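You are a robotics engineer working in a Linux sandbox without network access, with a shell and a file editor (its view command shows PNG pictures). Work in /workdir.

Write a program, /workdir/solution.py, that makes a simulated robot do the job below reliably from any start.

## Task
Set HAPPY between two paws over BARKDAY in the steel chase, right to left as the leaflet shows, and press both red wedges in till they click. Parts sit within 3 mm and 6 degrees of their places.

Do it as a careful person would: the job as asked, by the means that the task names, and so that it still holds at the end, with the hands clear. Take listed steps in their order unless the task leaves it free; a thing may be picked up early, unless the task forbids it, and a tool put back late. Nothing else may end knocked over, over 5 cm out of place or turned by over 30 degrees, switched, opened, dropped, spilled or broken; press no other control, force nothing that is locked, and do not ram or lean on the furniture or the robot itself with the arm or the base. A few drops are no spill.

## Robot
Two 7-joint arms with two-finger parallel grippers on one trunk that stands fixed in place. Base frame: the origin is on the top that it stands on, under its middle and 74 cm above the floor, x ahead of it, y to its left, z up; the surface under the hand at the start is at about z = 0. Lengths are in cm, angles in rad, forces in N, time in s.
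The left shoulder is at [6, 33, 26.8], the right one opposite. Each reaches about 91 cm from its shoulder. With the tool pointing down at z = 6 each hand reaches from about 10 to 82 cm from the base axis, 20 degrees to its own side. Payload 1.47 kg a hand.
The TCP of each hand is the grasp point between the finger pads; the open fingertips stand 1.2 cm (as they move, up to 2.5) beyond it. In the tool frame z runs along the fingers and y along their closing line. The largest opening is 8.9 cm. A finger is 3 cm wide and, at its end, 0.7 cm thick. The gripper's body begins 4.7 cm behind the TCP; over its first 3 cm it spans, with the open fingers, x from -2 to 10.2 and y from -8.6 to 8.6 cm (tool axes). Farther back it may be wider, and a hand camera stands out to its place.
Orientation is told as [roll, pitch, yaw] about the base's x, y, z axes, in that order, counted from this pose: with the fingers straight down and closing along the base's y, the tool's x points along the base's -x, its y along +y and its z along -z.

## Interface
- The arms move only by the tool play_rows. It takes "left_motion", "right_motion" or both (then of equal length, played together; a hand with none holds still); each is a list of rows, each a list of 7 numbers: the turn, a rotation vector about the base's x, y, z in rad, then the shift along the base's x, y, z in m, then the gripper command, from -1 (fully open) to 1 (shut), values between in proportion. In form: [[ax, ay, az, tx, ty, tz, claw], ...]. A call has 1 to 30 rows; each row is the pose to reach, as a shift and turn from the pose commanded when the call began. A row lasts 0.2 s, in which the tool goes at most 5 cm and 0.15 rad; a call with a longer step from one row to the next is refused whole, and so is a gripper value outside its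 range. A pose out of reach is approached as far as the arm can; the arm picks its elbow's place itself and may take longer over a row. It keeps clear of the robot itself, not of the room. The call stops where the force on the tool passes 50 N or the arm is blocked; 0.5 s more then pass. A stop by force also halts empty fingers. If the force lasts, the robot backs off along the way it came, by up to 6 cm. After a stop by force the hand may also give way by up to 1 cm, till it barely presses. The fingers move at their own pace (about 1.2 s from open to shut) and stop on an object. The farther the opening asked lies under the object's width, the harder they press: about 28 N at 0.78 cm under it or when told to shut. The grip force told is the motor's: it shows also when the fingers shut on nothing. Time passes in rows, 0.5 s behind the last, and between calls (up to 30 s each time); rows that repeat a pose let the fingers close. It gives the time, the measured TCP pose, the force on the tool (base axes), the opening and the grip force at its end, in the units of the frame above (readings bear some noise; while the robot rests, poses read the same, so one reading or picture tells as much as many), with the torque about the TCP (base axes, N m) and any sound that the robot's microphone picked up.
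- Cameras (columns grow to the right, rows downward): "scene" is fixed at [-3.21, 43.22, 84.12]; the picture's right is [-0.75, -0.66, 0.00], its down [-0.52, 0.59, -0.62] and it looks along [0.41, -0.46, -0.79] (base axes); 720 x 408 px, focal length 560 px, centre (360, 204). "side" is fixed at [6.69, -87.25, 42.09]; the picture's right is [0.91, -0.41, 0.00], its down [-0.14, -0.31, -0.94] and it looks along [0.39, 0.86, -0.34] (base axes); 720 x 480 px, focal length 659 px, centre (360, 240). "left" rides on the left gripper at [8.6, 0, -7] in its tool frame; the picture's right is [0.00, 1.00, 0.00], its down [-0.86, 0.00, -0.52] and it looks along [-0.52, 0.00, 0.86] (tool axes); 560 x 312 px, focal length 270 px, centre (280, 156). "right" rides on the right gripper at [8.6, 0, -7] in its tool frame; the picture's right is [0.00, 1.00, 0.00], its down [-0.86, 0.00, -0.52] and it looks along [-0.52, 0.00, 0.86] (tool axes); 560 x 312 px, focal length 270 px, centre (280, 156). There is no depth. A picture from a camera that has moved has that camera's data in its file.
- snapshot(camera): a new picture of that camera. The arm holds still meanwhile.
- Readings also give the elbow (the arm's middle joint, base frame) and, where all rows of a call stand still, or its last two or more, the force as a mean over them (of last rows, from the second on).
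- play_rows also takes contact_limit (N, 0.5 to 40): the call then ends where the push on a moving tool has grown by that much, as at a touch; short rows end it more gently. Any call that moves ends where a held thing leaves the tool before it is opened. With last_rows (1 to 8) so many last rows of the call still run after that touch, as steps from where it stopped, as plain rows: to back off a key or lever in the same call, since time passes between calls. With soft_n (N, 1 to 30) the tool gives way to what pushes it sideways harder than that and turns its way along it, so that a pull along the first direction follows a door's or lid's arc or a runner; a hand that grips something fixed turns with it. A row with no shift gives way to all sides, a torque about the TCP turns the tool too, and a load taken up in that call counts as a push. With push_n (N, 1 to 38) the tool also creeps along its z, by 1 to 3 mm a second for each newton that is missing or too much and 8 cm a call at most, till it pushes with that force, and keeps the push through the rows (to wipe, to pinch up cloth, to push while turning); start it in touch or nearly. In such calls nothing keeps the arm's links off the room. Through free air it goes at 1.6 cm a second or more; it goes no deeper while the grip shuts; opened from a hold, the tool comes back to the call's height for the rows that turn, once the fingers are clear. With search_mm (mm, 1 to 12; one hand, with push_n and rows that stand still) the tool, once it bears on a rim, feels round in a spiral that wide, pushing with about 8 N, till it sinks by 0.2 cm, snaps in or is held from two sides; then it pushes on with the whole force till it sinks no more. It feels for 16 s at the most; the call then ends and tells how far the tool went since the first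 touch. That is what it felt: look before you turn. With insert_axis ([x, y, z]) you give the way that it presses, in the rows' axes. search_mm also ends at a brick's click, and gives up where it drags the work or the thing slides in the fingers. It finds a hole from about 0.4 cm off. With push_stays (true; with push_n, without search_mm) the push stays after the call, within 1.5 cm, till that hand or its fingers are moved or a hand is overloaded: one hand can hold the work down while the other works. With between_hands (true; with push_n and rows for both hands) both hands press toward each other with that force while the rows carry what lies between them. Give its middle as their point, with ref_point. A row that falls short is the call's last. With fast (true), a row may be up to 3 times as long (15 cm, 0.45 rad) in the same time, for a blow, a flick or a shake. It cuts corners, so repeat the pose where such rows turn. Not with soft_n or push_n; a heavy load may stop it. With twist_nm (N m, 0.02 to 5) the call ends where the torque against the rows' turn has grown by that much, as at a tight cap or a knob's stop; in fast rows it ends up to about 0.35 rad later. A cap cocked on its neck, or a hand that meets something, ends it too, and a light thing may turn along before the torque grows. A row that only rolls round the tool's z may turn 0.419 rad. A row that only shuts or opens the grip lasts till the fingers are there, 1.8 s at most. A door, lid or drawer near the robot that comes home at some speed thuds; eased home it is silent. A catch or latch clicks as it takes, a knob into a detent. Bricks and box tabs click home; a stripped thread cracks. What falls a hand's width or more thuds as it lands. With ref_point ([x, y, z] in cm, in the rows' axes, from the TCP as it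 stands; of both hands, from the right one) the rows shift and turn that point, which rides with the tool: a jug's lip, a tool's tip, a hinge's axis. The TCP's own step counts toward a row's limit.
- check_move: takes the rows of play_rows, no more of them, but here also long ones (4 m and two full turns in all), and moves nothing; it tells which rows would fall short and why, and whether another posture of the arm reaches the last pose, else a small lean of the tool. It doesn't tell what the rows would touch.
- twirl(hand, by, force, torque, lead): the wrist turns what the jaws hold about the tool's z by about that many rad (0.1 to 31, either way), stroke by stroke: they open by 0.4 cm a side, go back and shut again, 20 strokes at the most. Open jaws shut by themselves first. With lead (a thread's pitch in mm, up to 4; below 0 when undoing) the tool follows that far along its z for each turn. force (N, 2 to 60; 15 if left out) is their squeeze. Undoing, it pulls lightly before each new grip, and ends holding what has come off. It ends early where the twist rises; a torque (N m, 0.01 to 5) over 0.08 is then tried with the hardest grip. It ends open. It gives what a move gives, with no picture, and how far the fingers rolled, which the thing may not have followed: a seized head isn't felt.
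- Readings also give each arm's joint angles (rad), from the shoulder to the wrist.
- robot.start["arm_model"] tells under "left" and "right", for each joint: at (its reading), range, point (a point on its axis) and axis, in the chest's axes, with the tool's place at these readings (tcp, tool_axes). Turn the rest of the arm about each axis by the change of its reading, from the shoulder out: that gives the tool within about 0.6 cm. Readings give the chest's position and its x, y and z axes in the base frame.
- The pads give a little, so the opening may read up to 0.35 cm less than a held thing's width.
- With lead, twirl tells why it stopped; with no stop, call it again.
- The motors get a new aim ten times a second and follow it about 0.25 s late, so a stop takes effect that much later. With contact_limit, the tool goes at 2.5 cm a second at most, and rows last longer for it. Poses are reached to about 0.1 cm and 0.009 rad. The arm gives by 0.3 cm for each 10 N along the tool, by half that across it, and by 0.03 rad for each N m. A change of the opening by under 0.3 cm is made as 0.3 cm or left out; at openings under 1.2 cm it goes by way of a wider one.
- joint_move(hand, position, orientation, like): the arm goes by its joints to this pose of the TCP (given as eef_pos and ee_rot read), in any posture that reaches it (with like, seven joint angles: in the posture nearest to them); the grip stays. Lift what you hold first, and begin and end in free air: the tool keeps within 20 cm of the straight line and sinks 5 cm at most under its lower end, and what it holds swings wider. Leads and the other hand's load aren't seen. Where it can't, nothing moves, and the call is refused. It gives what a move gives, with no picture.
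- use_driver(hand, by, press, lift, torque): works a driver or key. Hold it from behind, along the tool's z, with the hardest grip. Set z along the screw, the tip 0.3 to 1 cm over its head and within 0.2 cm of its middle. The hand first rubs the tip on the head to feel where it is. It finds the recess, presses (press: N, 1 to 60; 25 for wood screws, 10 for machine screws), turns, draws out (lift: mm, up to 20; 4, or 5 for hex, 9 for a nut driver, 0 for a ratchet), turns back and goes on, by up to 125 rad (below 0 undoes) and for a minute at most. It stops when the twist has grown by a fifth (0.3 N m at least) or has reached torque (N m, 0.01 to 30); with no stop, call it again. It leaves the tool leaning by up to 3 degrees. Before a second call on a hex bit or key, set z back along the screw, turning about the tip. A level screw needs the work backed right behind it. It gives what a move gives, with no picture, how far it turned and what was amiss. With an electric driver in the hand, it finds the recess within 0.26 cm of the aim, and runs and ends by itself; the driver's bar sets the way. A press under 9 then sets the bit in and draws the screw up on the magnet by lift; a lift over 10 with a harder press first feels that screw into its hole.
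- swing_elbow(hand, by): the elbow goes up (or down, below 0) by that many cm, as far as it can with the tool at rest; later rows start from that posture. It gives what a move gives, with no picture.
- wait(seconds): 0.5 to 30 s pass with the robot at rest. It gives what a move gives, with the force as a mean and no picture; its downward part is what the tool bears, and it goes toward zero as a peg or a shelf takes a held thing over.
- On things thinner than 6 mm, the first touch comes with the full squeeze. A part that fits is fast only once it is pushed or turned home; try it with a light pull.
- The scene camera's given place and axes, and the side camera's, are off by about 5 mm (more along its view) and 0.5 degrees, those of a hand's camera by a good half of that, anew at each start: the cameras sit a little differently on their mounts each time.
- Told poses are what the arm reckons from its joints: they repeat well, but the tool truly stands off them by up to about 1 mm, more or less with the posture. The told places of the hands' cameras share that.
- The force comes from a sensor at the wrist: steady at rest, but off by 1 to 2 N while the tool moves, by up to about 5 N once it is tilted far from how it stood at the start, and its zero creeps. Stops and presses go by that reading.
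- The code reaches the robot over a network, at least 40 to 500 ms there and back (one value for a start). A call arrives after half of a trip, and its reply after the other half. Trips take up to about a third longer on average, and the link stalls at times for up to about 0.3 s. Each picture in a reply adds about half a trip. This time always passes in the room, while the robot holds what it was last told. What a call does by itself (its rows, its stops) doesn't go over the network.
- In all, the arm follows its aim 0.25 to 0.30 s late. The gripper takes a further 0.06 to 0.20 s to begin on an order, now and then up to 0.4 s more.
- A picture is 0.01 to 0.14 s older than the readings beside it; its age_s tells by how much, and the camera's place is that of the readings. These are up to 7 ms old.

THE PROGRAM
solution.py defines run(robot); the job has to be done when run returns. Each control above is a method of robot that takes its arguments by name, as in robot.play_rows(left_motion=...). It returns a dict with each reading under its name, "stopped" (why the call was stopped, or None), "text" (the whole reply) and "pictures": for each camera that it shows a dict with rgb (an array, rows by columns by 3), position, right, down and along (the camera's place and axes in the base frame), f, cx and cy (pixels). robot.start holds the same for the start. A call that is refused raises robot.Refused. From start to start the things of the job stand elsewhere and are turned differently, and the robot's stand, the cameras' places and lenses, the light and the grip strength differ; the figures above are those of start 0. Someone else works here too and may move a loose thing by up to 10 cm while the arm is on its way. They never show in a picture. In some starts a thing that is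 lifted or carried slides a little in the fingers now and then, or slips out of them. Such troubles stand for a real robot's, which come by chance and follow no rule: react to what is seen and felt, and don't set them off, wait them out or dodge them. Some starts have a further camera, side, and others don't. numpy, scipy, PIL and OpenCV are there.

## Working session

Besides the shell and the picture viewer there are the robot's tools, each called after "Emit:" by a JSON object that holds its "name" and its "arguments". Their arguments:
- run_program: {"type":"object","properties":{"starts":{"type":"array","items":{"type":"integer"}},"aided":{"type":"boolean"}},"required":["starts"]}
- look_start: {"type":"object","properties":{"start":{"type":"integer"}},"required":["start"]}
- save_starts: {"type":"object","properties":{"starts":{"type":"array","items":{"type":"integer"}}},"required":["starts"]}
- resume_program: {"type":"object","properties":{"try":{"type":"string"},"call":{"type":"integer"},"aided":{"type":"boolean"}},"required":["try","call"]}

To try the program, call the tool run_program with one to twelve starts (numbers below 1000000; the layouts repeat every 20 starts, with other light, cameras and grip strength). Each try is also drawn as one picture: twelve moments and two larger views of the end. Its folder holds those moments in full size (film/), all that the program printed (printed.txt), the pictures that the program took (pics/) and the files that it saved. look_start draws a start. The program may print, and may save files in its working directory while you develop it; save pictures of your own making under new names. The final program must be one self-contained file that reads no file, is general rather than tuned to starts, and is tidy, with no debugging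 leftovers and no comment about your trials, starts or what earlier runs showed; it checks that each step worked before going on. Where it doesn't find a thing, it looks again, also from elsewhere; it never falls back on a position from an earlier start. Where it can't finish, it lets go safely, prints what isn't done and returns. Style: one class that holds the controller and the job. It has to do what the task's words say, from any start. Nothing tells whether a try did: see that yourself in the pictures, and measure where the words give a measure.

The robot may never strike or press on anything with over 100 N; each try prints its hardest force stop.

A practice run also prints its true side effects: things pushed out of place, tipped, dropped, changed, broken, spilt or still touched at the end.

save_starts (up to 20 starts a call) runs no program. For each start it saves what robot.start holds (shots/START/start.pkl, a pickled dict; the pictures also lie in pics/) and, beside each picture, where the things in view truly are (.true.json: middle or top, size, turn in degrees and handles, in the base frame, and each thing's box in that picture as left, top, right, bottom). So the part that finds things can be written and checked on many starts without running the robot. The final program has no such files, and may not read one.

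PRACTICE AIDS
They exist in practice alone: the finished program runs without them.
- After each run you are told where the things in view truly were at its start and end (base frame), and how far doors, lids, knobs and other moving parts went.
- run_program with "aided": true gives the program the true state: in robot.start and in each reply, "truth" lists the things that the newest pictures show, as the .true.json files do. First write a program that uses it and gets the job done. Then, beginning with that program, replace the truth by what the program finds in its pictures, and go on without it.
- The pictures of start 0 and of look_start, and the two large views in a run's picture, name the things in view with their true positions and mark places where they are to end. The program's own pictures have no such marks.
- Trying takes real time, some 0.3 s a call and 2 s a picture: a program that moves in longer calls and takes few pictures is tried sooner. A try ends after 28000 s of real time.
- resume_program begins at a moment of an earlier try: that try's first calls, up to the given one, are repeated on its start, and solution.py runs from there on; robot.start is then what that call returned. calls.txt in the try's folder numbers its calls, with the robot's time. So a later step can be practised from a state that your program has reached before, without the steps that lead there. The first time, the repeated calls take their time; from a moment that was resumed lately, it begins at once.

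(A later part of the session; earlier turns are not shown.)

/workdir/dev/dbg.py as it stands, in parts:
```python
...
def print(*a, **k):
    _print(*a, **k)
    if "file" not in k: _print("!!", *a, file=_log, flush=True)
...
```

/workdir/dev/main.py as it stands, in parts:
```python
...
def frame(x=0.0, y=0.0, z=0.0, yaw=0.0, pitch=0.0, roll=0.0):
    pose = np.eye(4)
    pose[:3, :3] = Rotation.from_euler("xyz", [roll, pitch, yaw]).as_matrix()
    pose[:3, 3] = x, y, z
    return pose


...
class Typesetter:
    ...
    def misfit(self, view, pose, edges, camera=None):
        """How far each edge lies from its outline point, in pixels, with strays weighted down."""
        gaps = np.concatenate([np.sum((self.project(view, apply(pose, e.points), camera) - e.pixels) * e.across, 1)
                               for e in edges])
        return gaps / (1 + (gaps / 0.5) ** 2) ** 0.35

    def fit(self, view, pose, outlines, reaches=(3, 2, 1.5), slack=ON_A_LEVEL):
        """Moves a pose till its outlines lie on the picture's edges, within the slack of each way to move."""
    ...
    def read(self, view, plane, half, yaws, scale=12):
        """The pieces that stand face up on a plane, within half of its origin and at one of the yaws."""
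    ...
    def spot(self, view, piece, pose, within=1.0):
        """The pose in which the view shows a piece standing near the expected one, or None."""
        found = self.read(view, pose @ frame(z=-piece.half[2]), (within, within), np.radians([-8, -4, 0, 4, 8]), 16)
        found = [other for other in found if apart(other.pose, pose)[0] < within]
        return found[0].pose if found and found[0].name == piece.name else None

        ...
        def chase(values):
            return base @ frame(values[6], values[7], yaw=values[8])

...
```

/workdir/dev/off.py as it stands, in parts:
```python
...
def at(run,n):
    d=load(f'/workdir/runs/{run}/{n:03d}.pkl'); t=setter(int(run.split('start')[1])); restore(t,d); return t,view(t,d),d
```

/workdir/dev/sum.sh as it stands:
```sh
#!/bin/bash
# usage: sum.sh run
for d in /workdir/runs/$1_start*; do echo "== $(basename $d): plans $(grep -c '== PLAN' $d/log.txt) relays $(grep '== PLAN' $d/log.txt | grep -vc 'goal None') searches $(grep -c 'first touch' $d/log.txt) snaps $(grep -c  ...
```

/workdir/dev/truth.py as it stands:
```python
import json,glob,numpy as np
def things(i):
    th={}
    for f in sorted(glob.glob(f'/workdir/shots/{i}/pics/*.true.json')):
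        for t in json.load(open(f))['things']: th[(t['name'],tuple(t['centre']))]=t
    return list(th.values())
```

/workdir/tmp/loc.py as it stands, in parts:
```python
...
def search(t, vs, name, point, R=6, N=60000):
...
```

Emit:
{"name": "run_program", "arguments": {"starts": [5,12,17,8,7,3,14,18], "aided": true}}

```text
start 5: the program ran to its end; ended at 1692 s after 851 calls; force stops 0; side effects: none; picture: runs/025_start5/film.png
truly, at the start (base frame, cm): steel type chase middle [31.9, -13.9, 0.9], turned 53.0 degrees; paw print type middle [31.6, 9.7, 3.6], turned -91.0 degrees; letter h type middle [38.1, -49.8, 3.6], turned -92.0 degrees; letter a type middle [31.5, 5.5, 3.6], turned -91.0 degrees; letter p type middle [25.7, 14.0, 3.6], turned -91.0 degrees; letter p type middle [38.5, -37.2, 3.6], turned -92.0 degrees; letter y type middle [31.8, 22.3, 3.6], turned -91.0 degrees; paw print type middle [32.6, -32.9, 3.6], turned -92.0 degrees; letter b type middle [31.7, 13.9, 3.6], turned -91.0 degrees; letter a type middle [25.5, 5.6, 3.6], turned -91.0 degrees; letter r type middle [32.4, -41.3, 3.6], turned -92.0 degrees; letter k type middle [25.8, 22.4, 3.6], turned -91.0 degrees; letter d type middle [38.6, -33.0, 3.6], turned -92.0 degrees; letter a type middle [38.3, -45.6, 3.6], turned -92.0 degrees; letter y type middle [32.3, -45.5, 3.6], turned -92.0 degrees; red locking wedge middle [25.6, 9.8, 3.5], turned -91.0 degrees
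truly, at the end (base frame, cm): steel type chase middle [31.9, -13.9, 0.9], turned 53.0 degrees; paw print type middle [34.2, -6.8, 1.9], turned 53.0 degrees; letter h type middle [32.9, -8.6, 1.9], turned 53.0 degrees; letter a type middle [31.6, -10.3, 1.9], turned 53.0 degrees; letter p type middle [30.3, -11.9, 1.9], turned 53.0 degrees; letter p type middle [29.2, -13.4, 1.9], turned 53.0 degrees; letter y type middle [28.0, -15.0, 1.9], turned 53.0 degrees; paw print type middle [26.6, -16.8, 1.9], turned 53.0 degrees; letter b type middle [38.1, -9.6, 1.9], turned 53.0 degrees; letter a type middle [36.8, -11.3, 1.9], turned 53.0 degrees; letter r type middle [35.6, -13.0, 1.9], turned 53.0 degrees; letter k type middle [34.3, -14.6, 1.9], turned 53.0 degrees; letter d type middle [33.0, -16.3, 1.9], turned 53.0 degrees; letter a type middle [31.7, -18.0, 1.9], turned 53.0 degrees; letter y type middle [30.4, -19.8, 1.9], turned 53.0 degrees; red locking wedge middle [25.4, -18.4, 1.8], turned 53.0 degrees
Setback: TEST DROP of P at [28.  6.]
Setback: TEST DROP of K at [34. -8.]
Setback: TEST DROP of wedge at [31. -9.]

start 12: the program ran to its end; ended at 2046 s after 943 calls; force stops 0; side effects: none; picture: runs/025_start12/film.png
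truly, at the start (base frame, cm): steel type chase middle [20.4, -15.9, 0.9], turned -85.0 degrees; paw print type middle [20.1, 9.5, 3.6], turned -94.0 degrees; letter h type middle [24.2, -47.7, 3.6], turned -90.0 degrees; letter a type middle [19.8, 5.3, 3.6], turned -94.0 degrees; letter p type middle [14.4, 14.1, 3.6], turned -94.0 degrees; letter p type middle [24.3, -35.1, 3.6], turned -90.0 degrees; letter y type middle [21.0, 22.0, 3.6], turned -94.0 degrees; paw print type middle [18.4, -30.9, 3.6], turned -90.0 degrees; letter b type middle [20.4, 13.7, 3.6], turned -94.0 degrees; letter a type middle [13.8, 5.7, 3.6], turned -94.0 degrees; letter r type middle [18.3, -39.3, 3.6], turned -90.0 degrees; letter k type middle [15.0, 22.5, 3.6], turned -94.0 degrees; letter d type middle [24.4, -30.9, 3.6], turned -90.0 degrees; letter a type middle [24.3, -43.5, 3.6], turned -90.0 degrees; letter y type middle [18.3, -43.5, 3.6], turned -90.0 degrees; red locking wedge middle [14.1, 9.9, 3.5], turned -94.0 degrees
truly, at the end (base frame, cm): steel type chase middle [20.4, -16.0, 0.9], turned -85.0 degrees; paw print type middle [23.4, -22.7, 1.9], turned -85.0 degrees; letter h type middle [23.2, -20.5, 1.9], turned -85.0 degrees; letter a type middle [23.0, -18.4, 1.9], turned -85.0 degrees; letter p type middle [22.8, -16.4, 1.9], turned -85.0 degrees; letter p type middle [22.6, -14.5, 1.9], turned -85.0 degrees; letter y type middle [22.5, -12.5, 1.9], turned -85.0 degrees; paw print type middle [22.3, -10.3, 1.9], turned -85.0 degrees; letter b type middle [18.7, -23.3, 1.9], turned -85.0 degrees; letter a type middle [18.4, -21.2, 1.9], turned -85.0 degrees; letter r type middle [18.3, -19.1, 1.9], turned -85.0 degrees; letter k type middle [18.1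, -17.0, 1.9], turned -85.0 degrees; letter d type middle [17.8, -14.9, 1.9], turned -85.0 degrees; letter a type middle [17.6, -12.8, 1.9], turned -85.0 degrees; letter y type middle [17.4, -10.6, 1.9], turned -85.0 degrees; red locking wedge middle [22.1, -8.3, 1.8], turned -85.0 degrees
Setback: TEST DROP of paw at [ 22. -10.]
Setback: TEST DROP of K at [ 18. -19.]
Setback: TEST DROP of wedge at [ 23. -19.]

start 17: the program ran to its end; ended at 1831 s after 917 calls; force stops 0; side effects: none; picture: runs/025_start17/film.png
truly, at the start (base frame, cm): steel type chase middle [31.5, -17.3, 0.9], turned -99.0 degrees; paw print type middle [33.1, 3.6, 3.6], turned -113.0 degrees; letter h type middle [33.4, -54.1, 3.6], turned -103.0 degrees; letter a type middle [31.4, -0.3, 3.6], turned -113.0 degrees; letter p type middle [29.2, 9.8, 3.6], turned -113.0 degrees; letter p type middle [36.2, -41.8, 3.6], turned -103.0 degrees; letter y type middle [38.1, 15.1, 3.6], turned -113.0 degrees; paw print type middle [31.3, -36.4, 3.6], turned -103.0 degrees; letter b type middle [34.7, 7.4, 3.6], turned -113.0 degrees; letter a type middle [25.9, 2.1, 3.6], turned -113.0 degrees; letter r type middle [29.4, -44.6, 3.6], turned -103.0 degrees; letter k type middle [32.6, 17.5, 3.6], turned -113.0 degrees; letter d type middle [37.1, -37.7, 3.6], turned -103.0 degrees; letter a type middle [34.4, -50.0, 3.6], turned -103.0 degrees; letter y type middle [28.5, -48.7, 3.6], turned -103.0 degrees; red locking wedge middle [27.6, 6.0, 3.5], turned -113.0 degrees
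truly, at the end (base frame, cm): steel type chase middle [31.5, -17.3, 0.9], turned -99.0 degrees; paw print type middle [32.8, -24.6, 1.9], turned -99.0 degrees; letter h type middle [33.1, -22.5, 1.9], turned -99.0 degrees; letter a type middle [33.5, -20.3, 1.9], turned -99.0 degrees; letter p type middle [33.8, -18.3, 1.9], turned -99.0 degrees; letter p type middle [34.1, -16.4, 1.9], turned -99.0 degrees; letter y type middle [34.4, -14.5, 1.9], turned -99.0 degrees; paw print type middle [34.7, -12.3, 1.9], turned -99.0 degrees; letter b type middle [28.0, -24.0, 1.9], turned -99.0 degrees; letter a type middle [28.4, -22.0, 1.9], turned -99.0 degrees; letter r type middle [28.7, -19.9, 1.9], turned -99.0 degrees; letter k type middle [29.0, -17.8, 1.9], turned -99.0 degrees; letter d type middle [29.3, -15.7, 1.9], turned -99.0 degrees; letter a type middle [29.7, -13.6, 1.9], turned -99.0 degrees; letter y type middle [30.0, -11.4, 1.9], turned -99.0 degrees; red locking wedge middle [35.0, -10.3, 1.8], turned -99.0 degrees
Setback: TEST DROP of P at [ 34. -15.]
Setback: TEST DROP of D at [ 30. -14.]
Setback: TEST DROP of A at [ 30. -13.]
Setback: the P is not to be found

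start 8: the program ran to its end; ended at 1837 s after 873 calls; force stops 0; side effects: none; picture: runs/025_start8/film.png
truly, at the start (base frame, cm): steel type chase middle [31.2, -3.7, 0.9], turned -68.0 degrees; paw print type middle [29.3, 17.7, 3.6], turned -116.0 degrees; letter h type middle [34.4, -39.4, 3.6], turned -79.0 degrees; letter a type middle [27.5, 14.0, 3.6], turned -116.0 degrees; letter p type middle [25.8, 24.1, 3.6], turned -116.0 degrees; letter p type middle [32.1, -27.1, 3.6], turned -79.0 degrees; letter y type middle [34.9, 29.1, 3.6], turned -116.0 degrees; paw print type middle [25.4, -24.0, 3.6], turned -79.0 degrees; letter b type middle [31.2, 21.5, 3.6], turned -116.0 degrees; letter a type middle [22.1, 16.6, 3.6], turned -116.0 degrees; letter r type middle [26.9, -32.3, 3.6], turned -79.0 degrees; letter k type middle [29.5, 31.7, 3.6], turned -116.0 degrees; letter d type middle [31.3, -22.9, 3.6], turned -79.0 degrees; letter a type middle [33.6, -35.3, 3.6], turned -79.0 degrees; letter y type middle [27.7, -36.4, 3.6], turned -79.0 degrees; red locking wedge middle [24.0, 20.4, 3.5], turned -116.0 degrees
truly, at the end (base frame, cm): steel type chase middle [31.3, -3.7, 0.9], turned -68.0 degrees; paw print type middle [36.2, -9.3, 1.9], turned -68.0 degrees; letter h type middle [35.3, -7.3, 1.9], turned 112.0 degrees; letter a type middle [34.5, -5.3, 1.9], turned -68.0 degrees; letter p type middle [33.7, -3.4, 1.9], turned -68.0 degrees; letter p type middle [33.0, -1.7, 1.9], turned -68.0 degrees; letter y type middle [32.2, 0.2, 1.9], turned -68.0 degrees; paw print type middle [31.4, 2.2, 1.9], turned -68.0 degrees; letter b type middle [31.8, -11.3, 1.9], turned -68.0 degrees; letter a type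 middle [31.0, -9.3, 1.9], turned -68.0 degrees; letter r type middle [30.2, -7.4, 1.9], turned -68.0 degrees; letter k type middle [29.4, -5.4, 1.9], turned -68.0 degrees; letter d type middle [28.6, -3.5, 1.9], turned -68.0 degrees; letter a type middle [27.8, -1.5, 1.9], turned -68.0 degrees; letter y type middle [26.9, 0.5, 1.9], turned -68.0 degrees; red locking wedge middle [30.7, 4.1, 1.8], turned -68.0 degrees
Setback: TEST DROP of H at [32.  0.]
Setback: TEST DROP of K at [30. 11.]
Setback: TEST DROP of Y at [30. -7.]

start 7: the program ran to its end; ended at 2170 s after 1077 calls; force stops 0; side effects: none; picture: runs/025_start7/film.png
truly, at the start (base frame, cm): steel type chase middle [25.5, -0.6, 0.9], turned 149.0 degrees; paw print type middle [22.9, 19.4, 3.6], turned -104.0 degrees; letter h type middle [24.2, -36.0, 3.6], turned -104.0 degrees; letter a type middle [21.9, 15.4, 3.6], turned -104.0 degrees; letter p type middle [18.2, 25.0, 3.6], turned -104.0 degrees; letter p type middle [27.2, -23.7, 3.6], turned -104.0 degrees; letter y type middle [26.1, 31.6, 3.6], turned -104.0 degrees; paw print type middle [22.3, -18.2, 3.6], turned -104.0 degrees; letter b type middle [24.0, 23.5, 3.6], turned -104.0 degrees; letter a type middle [16.1, 16.9, 3.6], turned -104.0 degrees; letter r type middle [20.3, -26.4, 3.6], turned -104.0 degrees; letter k type middle [20.3, 33.1, 3.6], turned -104.0 degrees; letter d type middle [28.2, -19.7, 3.6], turned -104.0 degrees; letter a type middle [25.2, -31.9, 3.6], turned -104.0 degrees; letter y type middle [19.3, -30.5, 3.6], turned -104.0 degrees; red locking wedge middle [17.1, 20.9, 3.5], turned -104.0 degrees
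truly, at the end (base frame, cm): steel type chase middle [25.5, -0.6, 0.9], turned 149.0 degrees; paw print type middle [18.2, 0.9, 1.9], turned 149.0 degrees; letter h type middle [20.1, -0.2, 1.9], turned 149.0 degrees; letter a type middle [22.0, -1.3, 1.9], turned 149.0 degrees; letter p type middle [23.7, -2.3, 1.9], turned 149.0 degrees; letter p type middle [25.3, -3.3, 1.9], turned 149.0 degrees; letter y type middle [27.0, -4.4, 1.9], turned 149.0 degrees; paw print type middle [28.9, -5.5, 1.9], turned 149.0 degrees; letter b type middle [20.5, 5.1, 1.9], turned 149.0 degrees; letter a type middle [22.3, 4.0, 1.9], turned 149.0 degrees; letter r type middle [24.2, 3.0, 1.9], turned 149.0 degrees; letter k type middle [26.0, 1.9, 1.9], turned 149.0 degrees; letter d type middle [27.8, 0.8, 1.9], turned 149.0 degrees; letter a type middle [29.6, -0.3, 1.9], turned 149.0 degrees; letter y type middle [31.5, -1.4, 1.9], turned 149.0 degrees; red locking wedge middle [30.6, -6.5, 1.8], turned 149.0 degrees
Setback: TEST DROP of A at [26. -2.]
Setback: TEST DROP of D at [29. -3.]
Setback: there is no clear way for the hand
Setback: TEST DROP of A at [30. -1.]

start 3: the program ran to its end; ended at 2080 s after 1009 calls; force stops 0; side effects: none; picture: runs/025_start3/film.png
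truly, at the start (base frame, cm): steel type chase middle [26.9, -3.4, 0.9], turned -90.0 degrees; paw print type middle [26.2, 19.6, 3.6], turned -126.0 degrees; letter h type middle [25.3, -41.4, 3.6], turned -106.0 degrees; letter a type middle [23.7, 16.2, 3.6], turned -126.0 degrees; letter p type middle [23.9, 26.5, 3.6], turned -126.0 degrees; letter p type middle [28.6, -29.3, 3.6], turned -106.0 degrees; letter y type middle [33.7, 29.7, 3.6], turned -126.0 degrees; paw print type middle [24.0, -23.6, 3.6], turned -106.0 degrees; letter b type middle [28.7, 22.9, 3.6], turned -126.0 degrees; letter a type middle [18.9, 19.7, 3.6], turned -126.0 degrees; letter r type middle [21.7, -31.7, 3.6], turned -106.0 degrees; letter k type middle [28.9, 33.3, 3.6], turned -126.0 degrees; letter d type middle [29.8, -25.2, 3.6], turned -106.0 degrees; letter a type middle [26.4, -37.4, 3.6], turned -106.0 degrees; letter y type middle [20.6, -35.8, 3.6], turned -106.0 degrees; red locking wedge middle [21.4, 23.1, 3.5], turned -126.0 degrees
truly, at the end (base frame, cm): steel type chase middle [27.0, -3.5, 0.9], turned -90.0 degrees; paw print type middle [29.4, -10.5, 1.9], turned -90.0 degrees; letter h type middle [29.4, -8.3, 1.9], turned -90.0 degrees; letter a type middle [29.4, -6.2, 1.9], turned -90.0 degrees; letter p type middle [29.4, -4.1, 1.9], turned -90.0 degrees; letter p type middle [29.4, -2.2, 1.9], turned -90.0 degrees; letter y type middle [29.4, -0.2, 1.9], turned -90.0 degrees; paw print type middle [29.4, 2.0, 1.9], turned -90.0 degrees; letter b type middle [24.6, -10.6, 1.9], turned -90.0 degrees; letter a type middle [24.6, -8.5, 1.9], turned -90.0 degrees; letter r type middle [24.6, -6.4, 1.9], turned -90.0 degrees; letter k type middle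 [24.6, -4.3, 1.9], turned -90.0 degrees; letter d type middle [24.6, -2.2, 1.9], turned -90.0 degrees; letter a type middle [24.6, 0.0, 1.9], turned -90.0 degrees; letter y type middle [24.6, 2.1, 1.9], turned -90.0 degrees; red locking wedge middle [29.4, 4.0, 1.8], turned -90.0 degrees
Setback: TEST DROP of paw at [29. -8.]
Setback: stopped in row 17 (left hand): the held thing left the tool; the commanded pose is now the measured one
Setback: TEST DROP of K at [25. -6.]
Setback: TEST DROP of wedge at [25.  5.]
Setback: the Y is not to be found

start 14: the program ran to its end; ended at 1723 s after 909 calls; force stops 0; side effects: none; picture: runs/025_start14/film.png
truly, at the start (base frame, cm): steel type chase middle [30.7, 1.6, 0.9], turned 39.0 degrees; paw print type middle [33.6, 24.1, 3.6], turned -94.0 degrees; letter h type middle [37.4, -31.5, 3.6], turned -69.0 degrees; letter a type middle [33.3, 19.9, 3.6], turned -94.0 degrees; letter p type middle [27.9, 28.7, 3.6], turned -94.0 degrees; letter p type middle [32.8, -19.7, 3.6], turned -69.0 degrees; letter y type middle [34.5, 36.6, 3.6], turned -94.0 degrees; paw print type middle [25.6, -18.0, 3.6], turned -69.0 degrees; letter b type middle [33.9, 28.3, 3.6], turned -94.0 degrees; letter a type middle [27.3, 20.3, 3.6], turned -94.0 degrees; letter r type middle [28.7, -25.8, 3.6], turned -69.0 degrees; letter k type middle [28.5, 37.1, 3.6], turned -94.0 degrees; letter d type middle [31.2, -15.8, 3.6], turned -69.0 degrees; letter a type middle [35.8, -27.6, 3.6], turned -69.0 degrees; letter y type middle [30.2, -29.7, 3.6], turned -69.0 degrees; red locking wedge middle [27.6, 24.5, 3.5], turned -94.0 degrees
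truly, at the end (base frame, cm): steel type chase middle [30.7, 1.6, 0.9], turned 39.0 degrees; paw print type middle [34.6, 7.9, 1.9], turned 39.0 degrees; letter h type middle [32.9, 6.5, 1.9], turned 39.0 degrees; letter a type middle [31.3, 5.2, 1.9], turned 39.0 degrees; letter p type middle [29.7, 3.8, 1.9], turned 39.0 degrees; letter p type middle [28.2, 2.6, 1.9], turned 39.0 degrees; letter y type middle [26.7, 1.4, 1.9], turned 39.0 degrees; paw print type middle [25.0, 0.0, 1.9], turned 39.0 degrees; letter b type middle [37.8, 4.3, 1.9], turned 39.0 degrees; letter a type middle [36.2, 3.0, 1.9], turned 39.0 degrees; letter r type middle [34.5, 1.6, 1.9], turned 39.0 degrees; letter k type middle [32.9, 0.3, 1.9], turned 39.0 degrees; letter d type middle [31.3, -1.1, 1.9], turned 39.0 degrees; letter a type middle [29.6, -2.4, 1.9], turned 39.0 degrees; letter y type middle [27.9, -3.8, 1.9], turned 39.0 degrees; red locking wedge middle [23.4, -1.3, 1.8], turned 39.0 degrees
Setback: TEST DROP of A at [33. 14.]
Setback: TEST DROP of D at [34. -3.]
Setback: the fingers met something over the D
Setback: TEST DROP of wedge at [34. -4.]

start 18: the program ran to its end; ended at 1860 s after 914 calls; force stops 0; side effects: none; picture: runs/025_start18/film.png
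truly, at the start (base frame, cm): steel type chase middle [30.6, -7.7, 0.9], turned 138.0 degrees; paw print type middle [33.9, 11.9, 3.6], turned -89.0 degrees; letter h type middle [30.3, -45.9, 3.6], turned -109.0 degrees; letter a type middle [34.0, 7.7, 3.6], turned -89.0 degrees; letter p type middle [27.8, 16.1, 3.6], turned -89.0 degrees; letter p type middle [34.4, -33.9, 3.6], turned -109.0 degrees; letter y type middle [33.7, 24.5, 3.6], turned -89.0 degrees; paw print type middle [30.1, -28.0, 3.6], turned -109.0 degrees; letter b type middle [33.8, 16.1, 3.6], turned -89.0 degrees; letter a type middle [28.0, 7.7, 3.6], turned -89.0 degrees; letter r type middle [27.4, -36.0, 3.6], turned -109.0 degrees; letter k type middle [27.7, 24.5, 3.6], turned -89.0 degrees; letter d type middle [35.8, -30.0, 3.6], turned -109.0 degrees; letter a type middle [31.7, -41.9, 3.6], turned -109.0 degrees; letter y type middle [26.0, -39.9, 3.6], turned -109.0 degrees; red locking wedge middle [27.9, 11.9, 3.5], turned -89.0 degrees
truly, at the end (base frame, cm): steel type chase middle [30.6, -7.7, 0.9], turned 137.0 degrees; paw print type middle [23.8, -4.7, 1.9], turned 137.0 degrees; letter h type middle [25.4, -6.2, 1.9], turned -43.0 degrees; letter a type middle [27.0, -7.6, 1.9], turned 137.0 degrees; letter p type middle [28.6, -9.0, 1.9], turned 137.0 degrees; letter p type middle [29.9, -10.3, 1.9], turned 137.0 degrees; letter y type middle [31.4, -11.7, 1.9], turned 137.0 degrees; paw print type middle [33.1, -13.1, 1.9], turned 137.0 degrees; letter b type middle [27.0, -1.0, 1.9], turned 137.0 degrees; letter a type middle [28.5, -2.5, 1.9], turned 137.0 degrees; letter r type middle [30.1, -3.9, 1.9], turned 137.0 degrees; letter k type middle [31.6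, -5.3, 1.9], turned 137.0 degrees; letter d type middle [33.2, -6.8, 1.9], turned 137.0 degrees; letter a type middle [34.8, -8.2, 1.9], turned 137.0 degrees; letter y type middle [36.4, -9.7, 1.9], turned 137.0 degrees; red locking wedge middle [34.5, -14.5, 1.8], turned 137.0 degrees
Setback: TEST DROP of H at [ 28. -28.]
Setback: there is no clear way for the hand
Setback: TEST DROP of A at [ 34. -24.]
Setback: TEST DROP of Y at [ 31. -14.]
```

```bash
cd /workdir; dev/sum.sh 025 12; for r in 17 3; do echo "=== $r"; grep -n '^!!\|== SEEK\|proof' runs/025_start$r/log.txt | cut -c1-230 | head -50; done
```

```text
== 025_start12: plans 33 relays 14 searches 0 snaps 2
290:!! Setback: TEST DROP of paw at [ 22. -10.]
529:!! Setback: TEST DROP of K at [ 18. -19.]
852:!! Setback: TEST DROP of wedge at [ 23. -19.]
== 025_start14: plans 23 relays 4 searches 0 snaps 2
150:!! Setback: TEST DROP of A at [33. 14.]
492:!! Setback: TEST DROP of D at [34. -3.]
594:!! Setback: the fingers met something over the D
837:!! Setback: TEST DROP of wedge at [34. -4.]
== 025_start17: plans 25 relays 6 searches 0 snaps 2
192:!! Setback: TEST DROP of P at [ 34. -15.]
473:!! Setback: TEST DROP of D at [ 30. -14.]
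635:!! Setback: TEST DROP of A at [ 30. -13.]
806:!! Setback: the P is not to be found
== 025_start18: plans 25 relays 6 searches 0 snaps 2
122:!! Setback: TEST DROP of H at [ 28. -28.]
185:!! Setback: there is no clear way for the hand
571:!! Setback: TEST DROP of A at [ 34. -24.]
713:!! Setback: TEST DROP of Y at [ 31. -14.]
== 025_start3: plans 30 relays 11 searches 0 snaps 2
281:!! Setback: TEST DROP of paw at [29. -8.]
366:!! Setback: stopped in row 17 (left hand): the held thing left the tool; the commanded pose is now the measured one
620:!! Setback: TEST DROP of K at [25. -6.]
920:!! Setback: TEST DROP of wedge at [25.  5.]
1007:!! Setback: the Y is not to be found
== 025_start5: plans 25 relays 6 searches 0 snaps 2
172:!! Setback: TEST DROP of P at [28.  6.]
503:!! Setback: TEST DROP of K at [34. -8.]
728:!! Setback: TEST DROP of wedge at [31. -9.]
== 025_start7: plans 32 relays 13 searches 0 snaps 2
163:!! Setback: TEST DROP of A at [26. -2.]
635:!! Setback: TEST DROP of D at [29. -3.]
759:!! Setback: there is no clear way for the hand
890:!! Setback: TEST DROP of A at [30. -1.]
== 025_start8: plans 26 relays 7 searches 0 snaps 2
121:!! Setback: TEST DROP of H at [32.  0.]
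507:!! Setback: TEST DROP of K at [30. 11.]
706:!! Setback: TEST DROP of Y at [30. -7.]
=== 17
192:!! Setback: TEST DROP of P at [ 34. -15.]
223:#190 371.0 l proof_read>find_chase>view_of [ 25.57 -16.29  16.68] [0.   0.31 2.99] F [0.3, -0.5, -0.4] op 8.87 j3 1.1 
224:#191 PIC 036 left proof_read>find_chase>view_of
227:   proof True [(0.03, -0.04), (0.03, -0.0), (0.02, 0.03), (0.01, -0.02), None, None, None, None, None, None, None, None, None, None, None, None]
241:== SEEK P at [ 34.24 -14.73   2.  ] 5 views -> None
253:== SEEK P at [ 33.73 -19.91   3.63] 5 views -> ('P', 0.8, array([  39.41,  -22.44,    1.26, -105.23]), 'up', array([-0.,  1.,  0.]), False)
282:== SEEK P at [ 19. -14.   2.] 5 views -> ('P', 0.89, array([ 19.18, -13.94,   1.17,  74.03]), 'up', array([-0., -0.,  1.]), True)
283:#258 499.5 r proof_read>find_chase>view_of [ 25.38 -16.54  16.7 ] [-0.    0.31  2.98] F [0.5, 0.2, -0.6] op 8.84 j3 0.9 
284:#259 PIC 052 right proof_read>find_chase>view_of
287:   proof True [(0.02, -0.08), (0.02, 0.04), (-0.02, 0.04), (0.04, -0.04), None, None, None, None, None, None, None, None, None, None, None, None]
473:!! Setback: TEST DROP of D at [ 30. -14.]
504:#431 826.9 l proof_read>find_chase>view_of [ 25.51 -16.52  16.72] [-0.    0.31  2.98] F [-0.2, -0.2, 0.2] op 8.87 j3 1.1 
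505:#432 PIC 081 left proof_read>find_chase>view_of
508:#434 833.8 l proof_read>find_chase>view_of [ 35.54 -18.16  16.7 ] [0.   0.31 0.33] F [-1.3, 0.1, 0.9] op 8.87 j3 1.5 
509:#435 835.8 l proof_read>find_chase>view_of [ 37.37 -18.48  16.74] [ 0.    0.31 -0.16] F [-1.4, 0.3, 1.0] op 8.87 j3 1.4 
510:#436 PIC 082 left proof_read>find_chase>view_of
513:   proof True [(0.03, -0.04), (0.01, 0.0), (0.03, 0.01), (-0.01, 0.02), (-0.01, -0.01), (-0.05, 0.03), (-0.08, -0.02), (0.01, -0.03), (0.01, 0.01), (-0.04, 0.02), (-0.09, -0.04), None, None, None, None, None]
528:== SEEK D at [ 29.53 -13.92   2.  ] 5 views -> ('D', 0.62, array([  31.08,  -19.79,    4.06, -103.13]), 'up', array([-1.,  0.,  0.]), False)
562:== SEEK D at [ 19. -14.   2.] 5 views -> ('D', 0.82, array([ 19.09, -13.62,   1.05,  77.86]), 'up', array([-1.,  0.,  0.]), False)
590:== SEEK D at [ 19. -14.   2.] 5 views -> ('D', 0.86, array([ 19.17, -14.59,   1.16, -68.31]), 'up', array([ 0., -0.,  1.]), True)
591:#525 1026.2 r proof_read>find_chase>view_of [ 25.46 -16.54  16.7 ] [0.   0.31 2.98] F [0.1, -0.1, -0.5] op 8.87 j3 0.5 
592:#526 PIC 098 right proof_read>find_chase>view_of
595:   proof True [(-0.0, -0.09), (0.02, -0.01), (0.03, 0.04), (0.04, 0.0), (0.03, -0.02), (0.01, 0.02), (-0.01, -0.04), (0.0, -0.03), (-0.01, 0.02), (-0.05, 0.01), (-0.1, -0.01), None, None, None, None, None]
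635:!! Setback: TEST DROP of A at [ 30. -13.]
666:#594 1169.6 l proof_read>find_chase>view_of [ 25.49 -16.5   16.69] [0.   0.31 2.98] F [-0.5, -0.1, 0.3] op 8.87 j3 1.1 
667:#595 PIC 109 left proof_read>find_chase>view_of
670:#597 1176.6 l proof_read>find_chase>view_of [ 35.48 -18.14  16.68] [-0.    0.32  0.32] F [-1.6, -0.1, 1.4] op 8.87 j3 1.4 
671:#598 1178.6 l proof_read>find_chase>view_of [ 37.37 -18.49  16.73] [ 0.    0.31 -0.16] F [-1.3, 0.2, 1.1] op 8.87 j3 1.4 
672:#599 PIC 110 left proof_read>find_chase>view_of
675:#601 1181.6 l proof_read>find_chase>view_of [ 37.31 -16.03  16.71] [0.   0.31 0.24] F [-1.4, 0.1, 1.3] op 8.87 j3 1.4 
676:#602 PIC 111 left proof_read>find_chase>view_of
679:   proof False [(0.03, -0.05), (0.02, -0.01), (0.0, 0.03), None, None, (-0.05, 0.01), (-0.06, -0.02), (0.01, -0.04), (0.02, 0.01), (-0.02, 0.0), (-0.03, -0.05), (-0.03, -0.06), None, None, None, None]
694:== SEEK A at [ 29.63 -12.93   2.  ] 5 views -> ('A', 0.68, array([ 34.11, -17.25,   4.22, 135.  ]), 'up', array([-0.,  0., -1.]), False)
728:== SEEK A at [ 19. -14.   2.] 5 views -> ('A', 0.83, array([  19.17,  -13.49,    1.1 , -109.37]), 'up', array([-1., -0., -0.]), False)
759:== SEEK A at [20. -6.  2.] 5 views -> ('A', 0.79, array([20.03, -6.07,  1.1 , 71.91]), 'up', array([ 1.,  0., -0.]), False)
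793:== SEEK A at [ 19. -14.   2.] 5 views -> ('A', 0.89, array([ 19.21, -13.46,   1.16,  71.7 ]), 'up', array([0., 0., 1.]), True)
805:== SEEK P at [ 19. -14.   2.] 5 views -> None
806:!! Setback: the P is not to be found
849:#801 1615.6 r proof_read>find_chase>view_of [ 25.47 -16.57  16.77] [-0.    0.31  2.98] F [0.1, 0.3, 0.0] op 8.87 j3 0.5 
850:#802 PIC 145 right proof_read>find_chase>view_of
853:   proof True [(-0.03, -0.04), (0.01, -0.01), (0.02, 0.03), (0.04, 0.01), (0.04, 0.01), (0.02, 0.0), (0.03, 0.01), (0.02, -0.01), (0.01, 0.03), (-0.04, 0.04), (-0.03, -0.01), (0.01, -0.05), None, None, None, None]
927:#857 1722.6 r proof_read>find_chase>view_of [ 25.4  -16.36  16.73] [0.01 0.32 2.99] F [-0.1, 0.0, 0.1] op 3.31 j3 0.5 
928:#858 PIC 154 right proof_read>find_chase>view_of
931:   proof True [(0.02, -0.08), (0.02, -0.02), (-0.01, 0.04), (0.05, 0.02), (0.04, 0.01), (0.02, 0.03), (0.0, -0.04), (0.01, -0.01), (0.01, 0.02), (-0.04, 0.01), (-0.02, -0.02), (-0.01, -0.03), (-0.0, -0.01), (-0.05, 0.01), (-0.
974:#896 1792.5 r proof_read>find_chase>view_of [ 25.53 -16.53  16.67] [0.01 0.31 3.  ] F [-0.4, 0.2, -0.3] op 3.31 j3 0.5 
975:#897 PIC 157 right proof_read>find_chase>view_of
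978:   proof True [(0.06, -0.04), (0.02, -0.02), (-0.02, 0.04), (0.06, 0.0), (-0.0, -0.01), (0.02, 0.03), (-0.02, -0.05), (0.02, -0.02), (0.02, 0.01), (-0.04, 0.02), (-0.03, 0.01), (-0.0, 0.0), (0.0, 0.03), (-0.0, -0.0), (-0.13, 0
993:#913 1820.7 r proof_read>find_chase>view_of [ 37.49 -18.21  16.71] [-0.    0.31 -0.16] F [-0.1, 0.7, 1.8] op 4.0 j3 -0.7 
994:#914 PIC 158 right proof_read>find_chase>view_of
997:   proof True [(-0.03, -0.02), (0.02, 0.0), (-0.01, 0.04), (0.07, 0.01), (-0.0, -0.02), (-0.0, 0.03), (0.02, -0.07), (0.04, -0.0), (0.04, 0.03), (-0.03, 0.02), (-0.01, 0.01), (0.01, 0.01), (0.03, 0.03), (0.02, 0.0), (-0.11, 0.
=== 3
281:!! Setback: TEST DROP of paw at [29. -8.]
312:#264 537.3 r proof_read>find_chase>view_of [20.72 -3.52 16.7 ] [ 0.    0.31 -3.14] F [0.2, 0.6, 0.4] op 8.88 j3 0.9 
313:#265 PIC 044 right proof_read>find_chase>view_of
316:   proof True [(0.03, 0.01), (0.03, 0.01), (0.02, 0.03), (0.01, 0.03), (0.01, 0.03), (0.0, 0.02), None, None, None, None, None, None, None, None, None, None]
328:== SEEK paw at [28.88 -7.67  2.  ] 5 views -> None
340:== SEEK paw at [29.03 -2.62  3.67] 5 views -> None
352:== SEEK paw at [ 26.99 -13.92   2.19] 5 views -> ('paw', 0.8, array([ 25.74, -14.8 ,   1.15, -91.31]), 'up', array([-1.,  0.,  0.]), False)
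366:!! Setback: stopped in row 17 (left hand): the held thing left the tool; the commanded pose is now the measured one
410:#380 787.3 l proof_read>find_chase>view_of [20.74 -3.57 16.68] [ 0.    0.31 -3.14] F [0.0, 0.6, 0.2] op 8.88 j3 0.9 
411:#381 PIC 068 left proof_read>find_chase>view_of
414:   proof True [(0.02, 0.01), (0.03, 0.01), (0.03, 0.02), (0.03, 0.04), (0.04, 0.03), (0.02, 0.03), None, None, None, None, None, None, None, None, None, None]
427:== SEEK paw at [16.68 -9.44  2.  ] 5 views -> ('paw', 0.82, array([  19.03,   -8.9 ,    1.15, -118.64]), 'up', array([ 1., -0.,  0.]), False)
454:== SEEK paw at [ 24. -17.   2.] 5 views -> ('paw', 0.85, array([ 24.06, -16.99,   1.15,  61.3 ]), 'up', array([-1.,  0.,  0.]), False)
483:== SEEK paw at [ 24. -17.   2.] 5 views -> ('paw', 0.91, array([ 24.12, -17.55,   1.16, -84.89]), 'up', array([ 0., -0.,  1.]), True)
484:#460 951.1 r proof_read>find_chase>view_of [20.81 -3.27 16.7 ] [ 0.    0.31 -3.14] F [-0.2, 0.6, 0.6] op 8.88 j3 0.9 
485:#461 PIC 084 right proof_read>find_chase>view_of
488:   proof True [(0.03, 0.02), (0.03, 0.02), (0.02, 0.02), (0.02, 0.04), (0.01, 0.03), (0.01, 0.02), None, None, None, None, None, None, None, None, None, None]
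620:!! Setback: TEST DROP of K at [25. -6.]
651:#600 1246.1 r proof_read>find_chase>view_of [20.75 -3.5  16.72] [0.   0.31 3.14] F [-0.3, 1.0, 1.1] op 8.88 j3 0.9 
652:#601 PIC 105 right proof_read>find_chase>view_of
655:   proof True [(0.03, 0.02), (0.03, 0.02), (0.02, 0.03), (0.0, 0.02), (0.01, 0.02), (-0.0, 0.02), (-0.01, 0.02), (0.02, 0.02), (0.03, 0.02), (-0.01, 0.03), None, None, None, None, None, None]
667:== SEEK K at [24.6  -6.51  2.  ] 5 views -> ('K', 0.82, array([ 24.62,  -1.97,   2.08, -83.48]), 'up', array([-0.,  1.,  0.]), False)
702:== SEEK K at [ 28. -18.   2.] 5 views -> ('K', 0.9, array([ 28.09, -18.13,   1.17, -48.9 ]), 'up', array([ 0., -0.,  1.]), True)
703:#657 1367.8 r proof_read>find_chase>view_of [33.13 -3.43 16.75] [ 0.    0.32 -0.  ] F [-0.7, -0.2, -0.1] op 8.88 j3 -0.5 
704:#658 PIC 116 right proof_read>find_chase>view_of
707:   proof True [(0.03, 0.01), (0.03, 0.0), (0.02, 0.01), (0.01, 0.02), (-0.01, 0.02), (-0.0, 0.01), (-0.01, -0.0), (0.02, 0.01), (0.02, 0.02), (-0.01, 0.01), None, None, None, None, None, None]
867:#779 1608.2 r proof_read>find_chase>view_of [20.97 -3.5  16.67] [-0.01  0.31  3.13] F [-0.8, 0.4, 1.0] op 3.32 j3 0.7 
868:#780 PIC 133 right proof_read>find_chase>view_of
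871:   proof True [(0.03, 0.01), (0.03, 0.01), (0.02, 0.01), (0.01, 0.0), (0.01, -0.01), (0.0, -0.01), (-0.01, -0.03), (0.02, 0.0), (0.03, 0.01), (-0.01, -0.0), (-0.01, -0.01), (-0.0, 0.01), (0.0, 0.02), (-0.01, 0.0), (-0.18, 0.03
920:!! Setback: TEST DROP of wedge at [25.  5.]
952:#862 1785.3 l proof_read>find_chase>view_of [20.78 -3.46 16.73] [0.   0.31 3.14] F [-0.6, -0.5, -0.5] op 8.88 j3 1.1 
953:#863 PIC 142 left proof_read>find_chase>view_of
956:#865 1792.5 l proof_read>find_chase>view_of [31.15 -3.35 16.68] [-0.01  0.31  0.48] F [-0.8, -0.4, -0.5] op 8.88 j3 0.1 
957:#866 1794.5 l proof_read>find_chase>view_of [32.97 -3.29 16.71] [-0.01  0.31 -0.  ] F [-0.6, -0.4, -0.4] op 8.88 j3 0.1 
958:#867 PIC 143 left proof_read>find_chase>view_of
961:#869 1797.9 l proof_read>find_chase>view_of [32.55 -1.02 16.73] [0.   0.31 0.39] F [-0.5, -0.4, -0.5] op 8.88 j3 0.1 
962:#870 PIC 144 left proof_read>find_chase>view_of
965:   proof False [(0.03, -0.01), (0.04, 0.01), (0.04, 0.01), (0.02, -0.01), (0.04, -0.01), (0.04, -0.01), (0.04, -0.05), (0.01, 0.02), (0.02, 0.02), (-0.01, 0.01), (0.0, 0.0), (0.01, 0.03), (0.02, 0.04), None, (-0.07, 0.06), Non
978:== SEEK wedge at [24.66  4.91  2.  ] 5 views -> ('wedge', 0.97, array([ 24.91,   2.16,   4.04, -90.65]), 'up', array([0., 0., 1.]), True)
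1006:== SEEK Y at [29. 11.  2.] 5 views -> None
1007:!! Setback: the Y is not to be found
1050:#968 2004.6 l proof_read>find_chase>view_of [20.8  -3.51 16.71] [ 0.    0.31 -3.14] F [-1.0, 0.0, -0.5] op 8.88 j3 1.0 
1051:#969 PIC 164 left proof_read>find_chase>view_of
1054:   proof True [(0.01, 0.0), (0.02, 0.01), (0.02, 0.01), (0.03, 0.0), (0.01, -0.01), (0.02, -0.02), (0.02, -0.05), (0.0, 0.03), (0.01, 0.03), (-0.02, 0.01), (-0.01, 0.0), (-0.0, 0.03), (0.01, 0.03), (-0.01, 0.02), (-0.1, 0.04)
1079:#989 2046.7 l proof_read>find_chase>view_of [33.   -3.38 16.66] [ 0.    0.31 -0.  ] F [-1.0, -0.1, -0.5] op 3.32 j3 0.0 
1080:#990 PIC 167 left proof_read>find_chase>view_of
1083:   proof True [(0.03, -0.02), (0.03, -0.0), (0.03, -0.0), (0.02, -0.01), (0.05, -0.02), (0.03, -0.02), (0.03, -0.06), (0.01, 0.02), (0.02, 0.01), (-0.0, 0.01), (0.0, -0.0), (0.01, 0.03), (0.03, 0.04), (0.03, 0.02), (-0.09, 0.
1096:#1004 2068.3 l proof_read>find_chase>view_of [33.06 -3.37 16.7 ] [ 0.    0.31 -0.01] F [-0.9, 0.1, -0.4] op 4.0 j3 0.0 
1097:#1005 PIC 168 left proof_read>find_chase>view_of
1100:   proof True [(0.03, -0.03), (0.03, -0.01), (0.02, -0.01), (0.05, -0.02), (0.04, -0.03), (0.02, -0.03), (0.02, -0.07), (0.01, 0.01), (0.02, 0.01), (-0.01, -0.0), (-0.0, -0.01), (0.01, 0.02), (0.02, 0.04), (0.02, 0.02), (-0.1
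```

```bash
cd /workdir; for r in 8 18; do echo "=== $r"; grep -n '^!!\|== SEEK H\|== PLAN H\|H:0' runs/025_start$r/log.txt | cut -c1-200 | head -14; done; cat > tmp/h2.py <<'E'
from off import *
import re,sys
def cost(t,v,pose):
    p,(e,)=t.fit(v,pose,[t.faces['H'].outline],(3,2,1.5))
    return np.mean(t.misfit(v,p,[e])**2), e.hits/max(e.shown,1)
for run in sorted(glob.glob('runs/024_*'))+sorted(glob.glob('runs/025_*')):
    run=run.split('/')[1]; L=open(f'runs/{run}/log.txt').read().split('\n'); out=[]
    for k,l in enumerate(L):
        m=re.search(r'PIC (\d+) .*(pick|confirm)',l)
        if m and 'H:0' in L[k+1]:
            t,v,d=at(run,int(m[1]))
            if m[2]=='pick':
                if t.handled.name!='H': continue
                pose=t.handled.pose
            else: pose=t.chase@t.slots[1].place
            pose=t.spot(v,t.slots[1],pose)
            if pose is None: continue
            a,b=cost(t,v,pose),cost(t,v,pose@frame(yaw=np.pi))
            out.append(f'{m[2][0]}{m[1]} {a[0]:.3f}/{b[0]:.3f} {a[1]:.2f}/{b[1]:.2f}')
    print(run,' | '.join(out),flush=True)
E
export PYTHONPATH=dev:tmp:$PYTHONPATH; python tmp/h2.py
```

```text
=== 8
76:   read H:0.95/1.00 Y:0.93/1.00 D:0.93/1.00 paw:0.92/1.00 R:0.92/1.00 W:0.91/1.00 F:0.91/1.00 A:0.91/0.98 P:0.90/1.00 wedge:0.86/1.00
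108:== PLAN H ('right', 6) from [ 34.47 -39.41   3.56 -79.34] up [0. 0. 1.] [28.93  5.1   0.    0.  ] goal None
110:   read H:0.92/1.00
121:!! Setback: TEST DROP of H at [32.  0.]
155:   read paw:0.94/1.00 H:0.88/1.00
160:   read paw:0.93/1.00 H:0.88/1.00
164:   read paw:0.94/1.00 H:0.89/1.00
177:   read H:0.91/0.99
178:== SEEK H at [32.35  0.13  2.  ] 5 views -> ('H', 0.91, array([ 33.15,  -6.26,   2.87, 115.63]), 'up', array([0., 0., 1.]), True)
181:== PLAN H ('right', 3) from [ 33.15  -6.26   2.87 115.63] up [0. 0. 1.] [38.12  1.24  0.    0.  ] goal [ 21.   -13.     1.17 115.63] up [-0. -0.  1.] [25.01  1.09 -0.    0.  ]
183:   read H:0.81/0.86
202:== PLAN H ('right', 7) from [ 21.   -13.     1.17 115.63] up [0. 0. 1.] [24.74  4.25  0.    0.  ] goal None
204:   read H:0.89/0.92
230:   read paw:0.87/1.00 H:0.83/0.95
=== 18
77:   read Y:0.94/1.00 paw:0.94/1.00 A:0.94/1.00 D:0.94/1.00 H:0.93/1.00 F:0.93/1.00 R:0.92/1.00 wedge:0.91/1.00 P:0.89/1.00 W:0.89/0.99
109:== PLAN H ('right', 2) from [  30.3   -46.      3.56 -109.22] up [0. 0. 1.] [27.47  1.7   0.    0.  ] goal None
111:   read H:0.91/1.00
122:!! Setback: TEST DROP of H at [ 28. -28.]
172:== SEEK H at [ 28.48 -27.98   2.  ] 5 views -> ('H', 0.75, array([ 29.18, -30.18,   5.28, 161.28]), 'up', array([0.  , 0.68, 0.73]), False)
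177:== PLAN H ('left', 2) from [ 29.18 -30.18   5.28 161.28] up [0.   0.68 0.73] [67.1   2.46  0.    0.38] goal [ 25.   -19.     1.17 161.27] up [ 0. -0.  1.] [56.57  2.48  0.   -0.37]
185:!! Setback: there is no clear way for the hand
254:   read H:0.89/0.92
255:== SEEK H at [ 24. -18.   2.] 5 views -> ('H', 0.89, array([ 24.  , -18.03,   1.17, 172.04]), 'up', array([-0.,  0.,  1.]), True)
263:== PLAN H ('right', 4) from [ 24.   -18.03   1.17 172.04] up [-0.  0.  1.] [23.82  2.33  0.    0.  ] goal None
265:   read H:0.85/0.92
284:   read paw:0.91/1.00 H:0.85/0.97
309:   read A:0.91/0.97 H:0.88/0.92
571:!! Setback: TEST DROP of A at [ 34. -24.]
024_start62 p020 0.030/0.095 1.00/0.84 | c022 0.030/0.092 1.00/0.84 | c025 0.027/0.077 1.00/0.91
024_start64 p020 0.102/0.149 1.00/0.92 | c022 0.156/0.174 0.82/0.73 | c025 0.091/0.131 1.00/0.92
024_start65 p020 0.038/0.093 1.00/0.86 | c022 0.086/0.137 1.00/0.92 | c025 0.035/0.080 1.00/0.92
024_start67 p020 0.044/0.092 1.00/0.92 | p021 0.096/0.142 0.99/0.92 | c023 0.036/0.087 1.00/0.91 | c026 0.080/0.111 1.00/0.92
024_start69 p020 0.037/0.100 1.00/0.84 | c022 0.028/0.080 1.00/0.91 | c025 0.039/0.091 1.00/0.92
024_start70 p020 0.051/0.101 1.00/0.86 | c022 0.085/0.131 1.00/0.89 | c025 0.048/0.104 1.00/0.89
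024_start71 p020 0.055/0.102 1.00/0.85 | c022 0.039/0.087 1.00/0.92 | c025 0.007/0.069 1.00/0.84
024_start72 p030 0.055/0.121 1.00/0.84 | p031 0.060/0.098 1.00/0.92 | c033 0.034/0.099 1.00/0.85 | c036 0.024/0.076 1.00/0.91
024_start73 p020 0.037/0.090 1.00/0.85 | c022 0.041/0.090 1.00/0.92 | c025 0.020/0.068 1.00/0.92
024_start74 p020 0.045/0.096 1.00/0.88 | c022 0.055/0.099 1.00/0.92 | c025 0.036/0.090 1.00/0.84
024_start76 p020 0.027/0.098 1.00/0.84 | c022 0.029/0.083 1.00/0.92 | c025 0.036/0.087 1.00/0.92
024_start77 p020 0.042/0.099 1.00/0.84 | c022 0.044/0.083 1.00/0.92 | c025 0.036/0.085 1.00/0.92
025_start12 p020 0.084/0.129 1.00/0.91 | p021 0.197/0.221 0.76/0.66 | c023 0.158/0.176 0.91/0.86 | c026 0.043/0.082 1.00/0.92
025_start14 p020 0.047/0.098 1.00/0.85 | c022 0.031/0.093 1.00/0.84 | c044 0.039/0.076 1.00/0.92
025_start17 p020 0.146/0.174 0.88/0.74 | c022 0.107/0.126 0.96/0.91 | c025 0.131/0.153 1.00/0.85
025_start18 p020 0.062/0.117 1.00/0.86 | p049 0.079/0.030 0.92/1.00 | c051 0.087/0.033 0.96/1.00 | c054 0.070/0.019 0.92/1.00
025_start3 p020 0.019/0.077 1.00/0.86 | p021 0.042/0.098 1.00/0.84 | c023 0.025/0.082 1.00/0.88 | c026 0.049/0.111 1.00/0.84
025_start5 p020 0.139/0.183 0.92/0.84 | c022 0.100/0.140 1.00/0.92 | c025 0.109/0.143 0.99/0.92
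025_start7 p020 0.036/0.070 1.00/0.97 | p021 0.079/0.132 0.95/0.86 | c023 0.022/0.068 1.00/0.89 | c055 0.038/0.085 1.00/0.92
025_start8 p020 0.075/0.129 1.00/0.91 | p035 0.117/0.056 0.86/1.00 | p037 0.132/0.093 0.92/1.00 | c039 0.104/0.054 0.95/1.00 | c042 0.096/0.054 0.92/1.00
```

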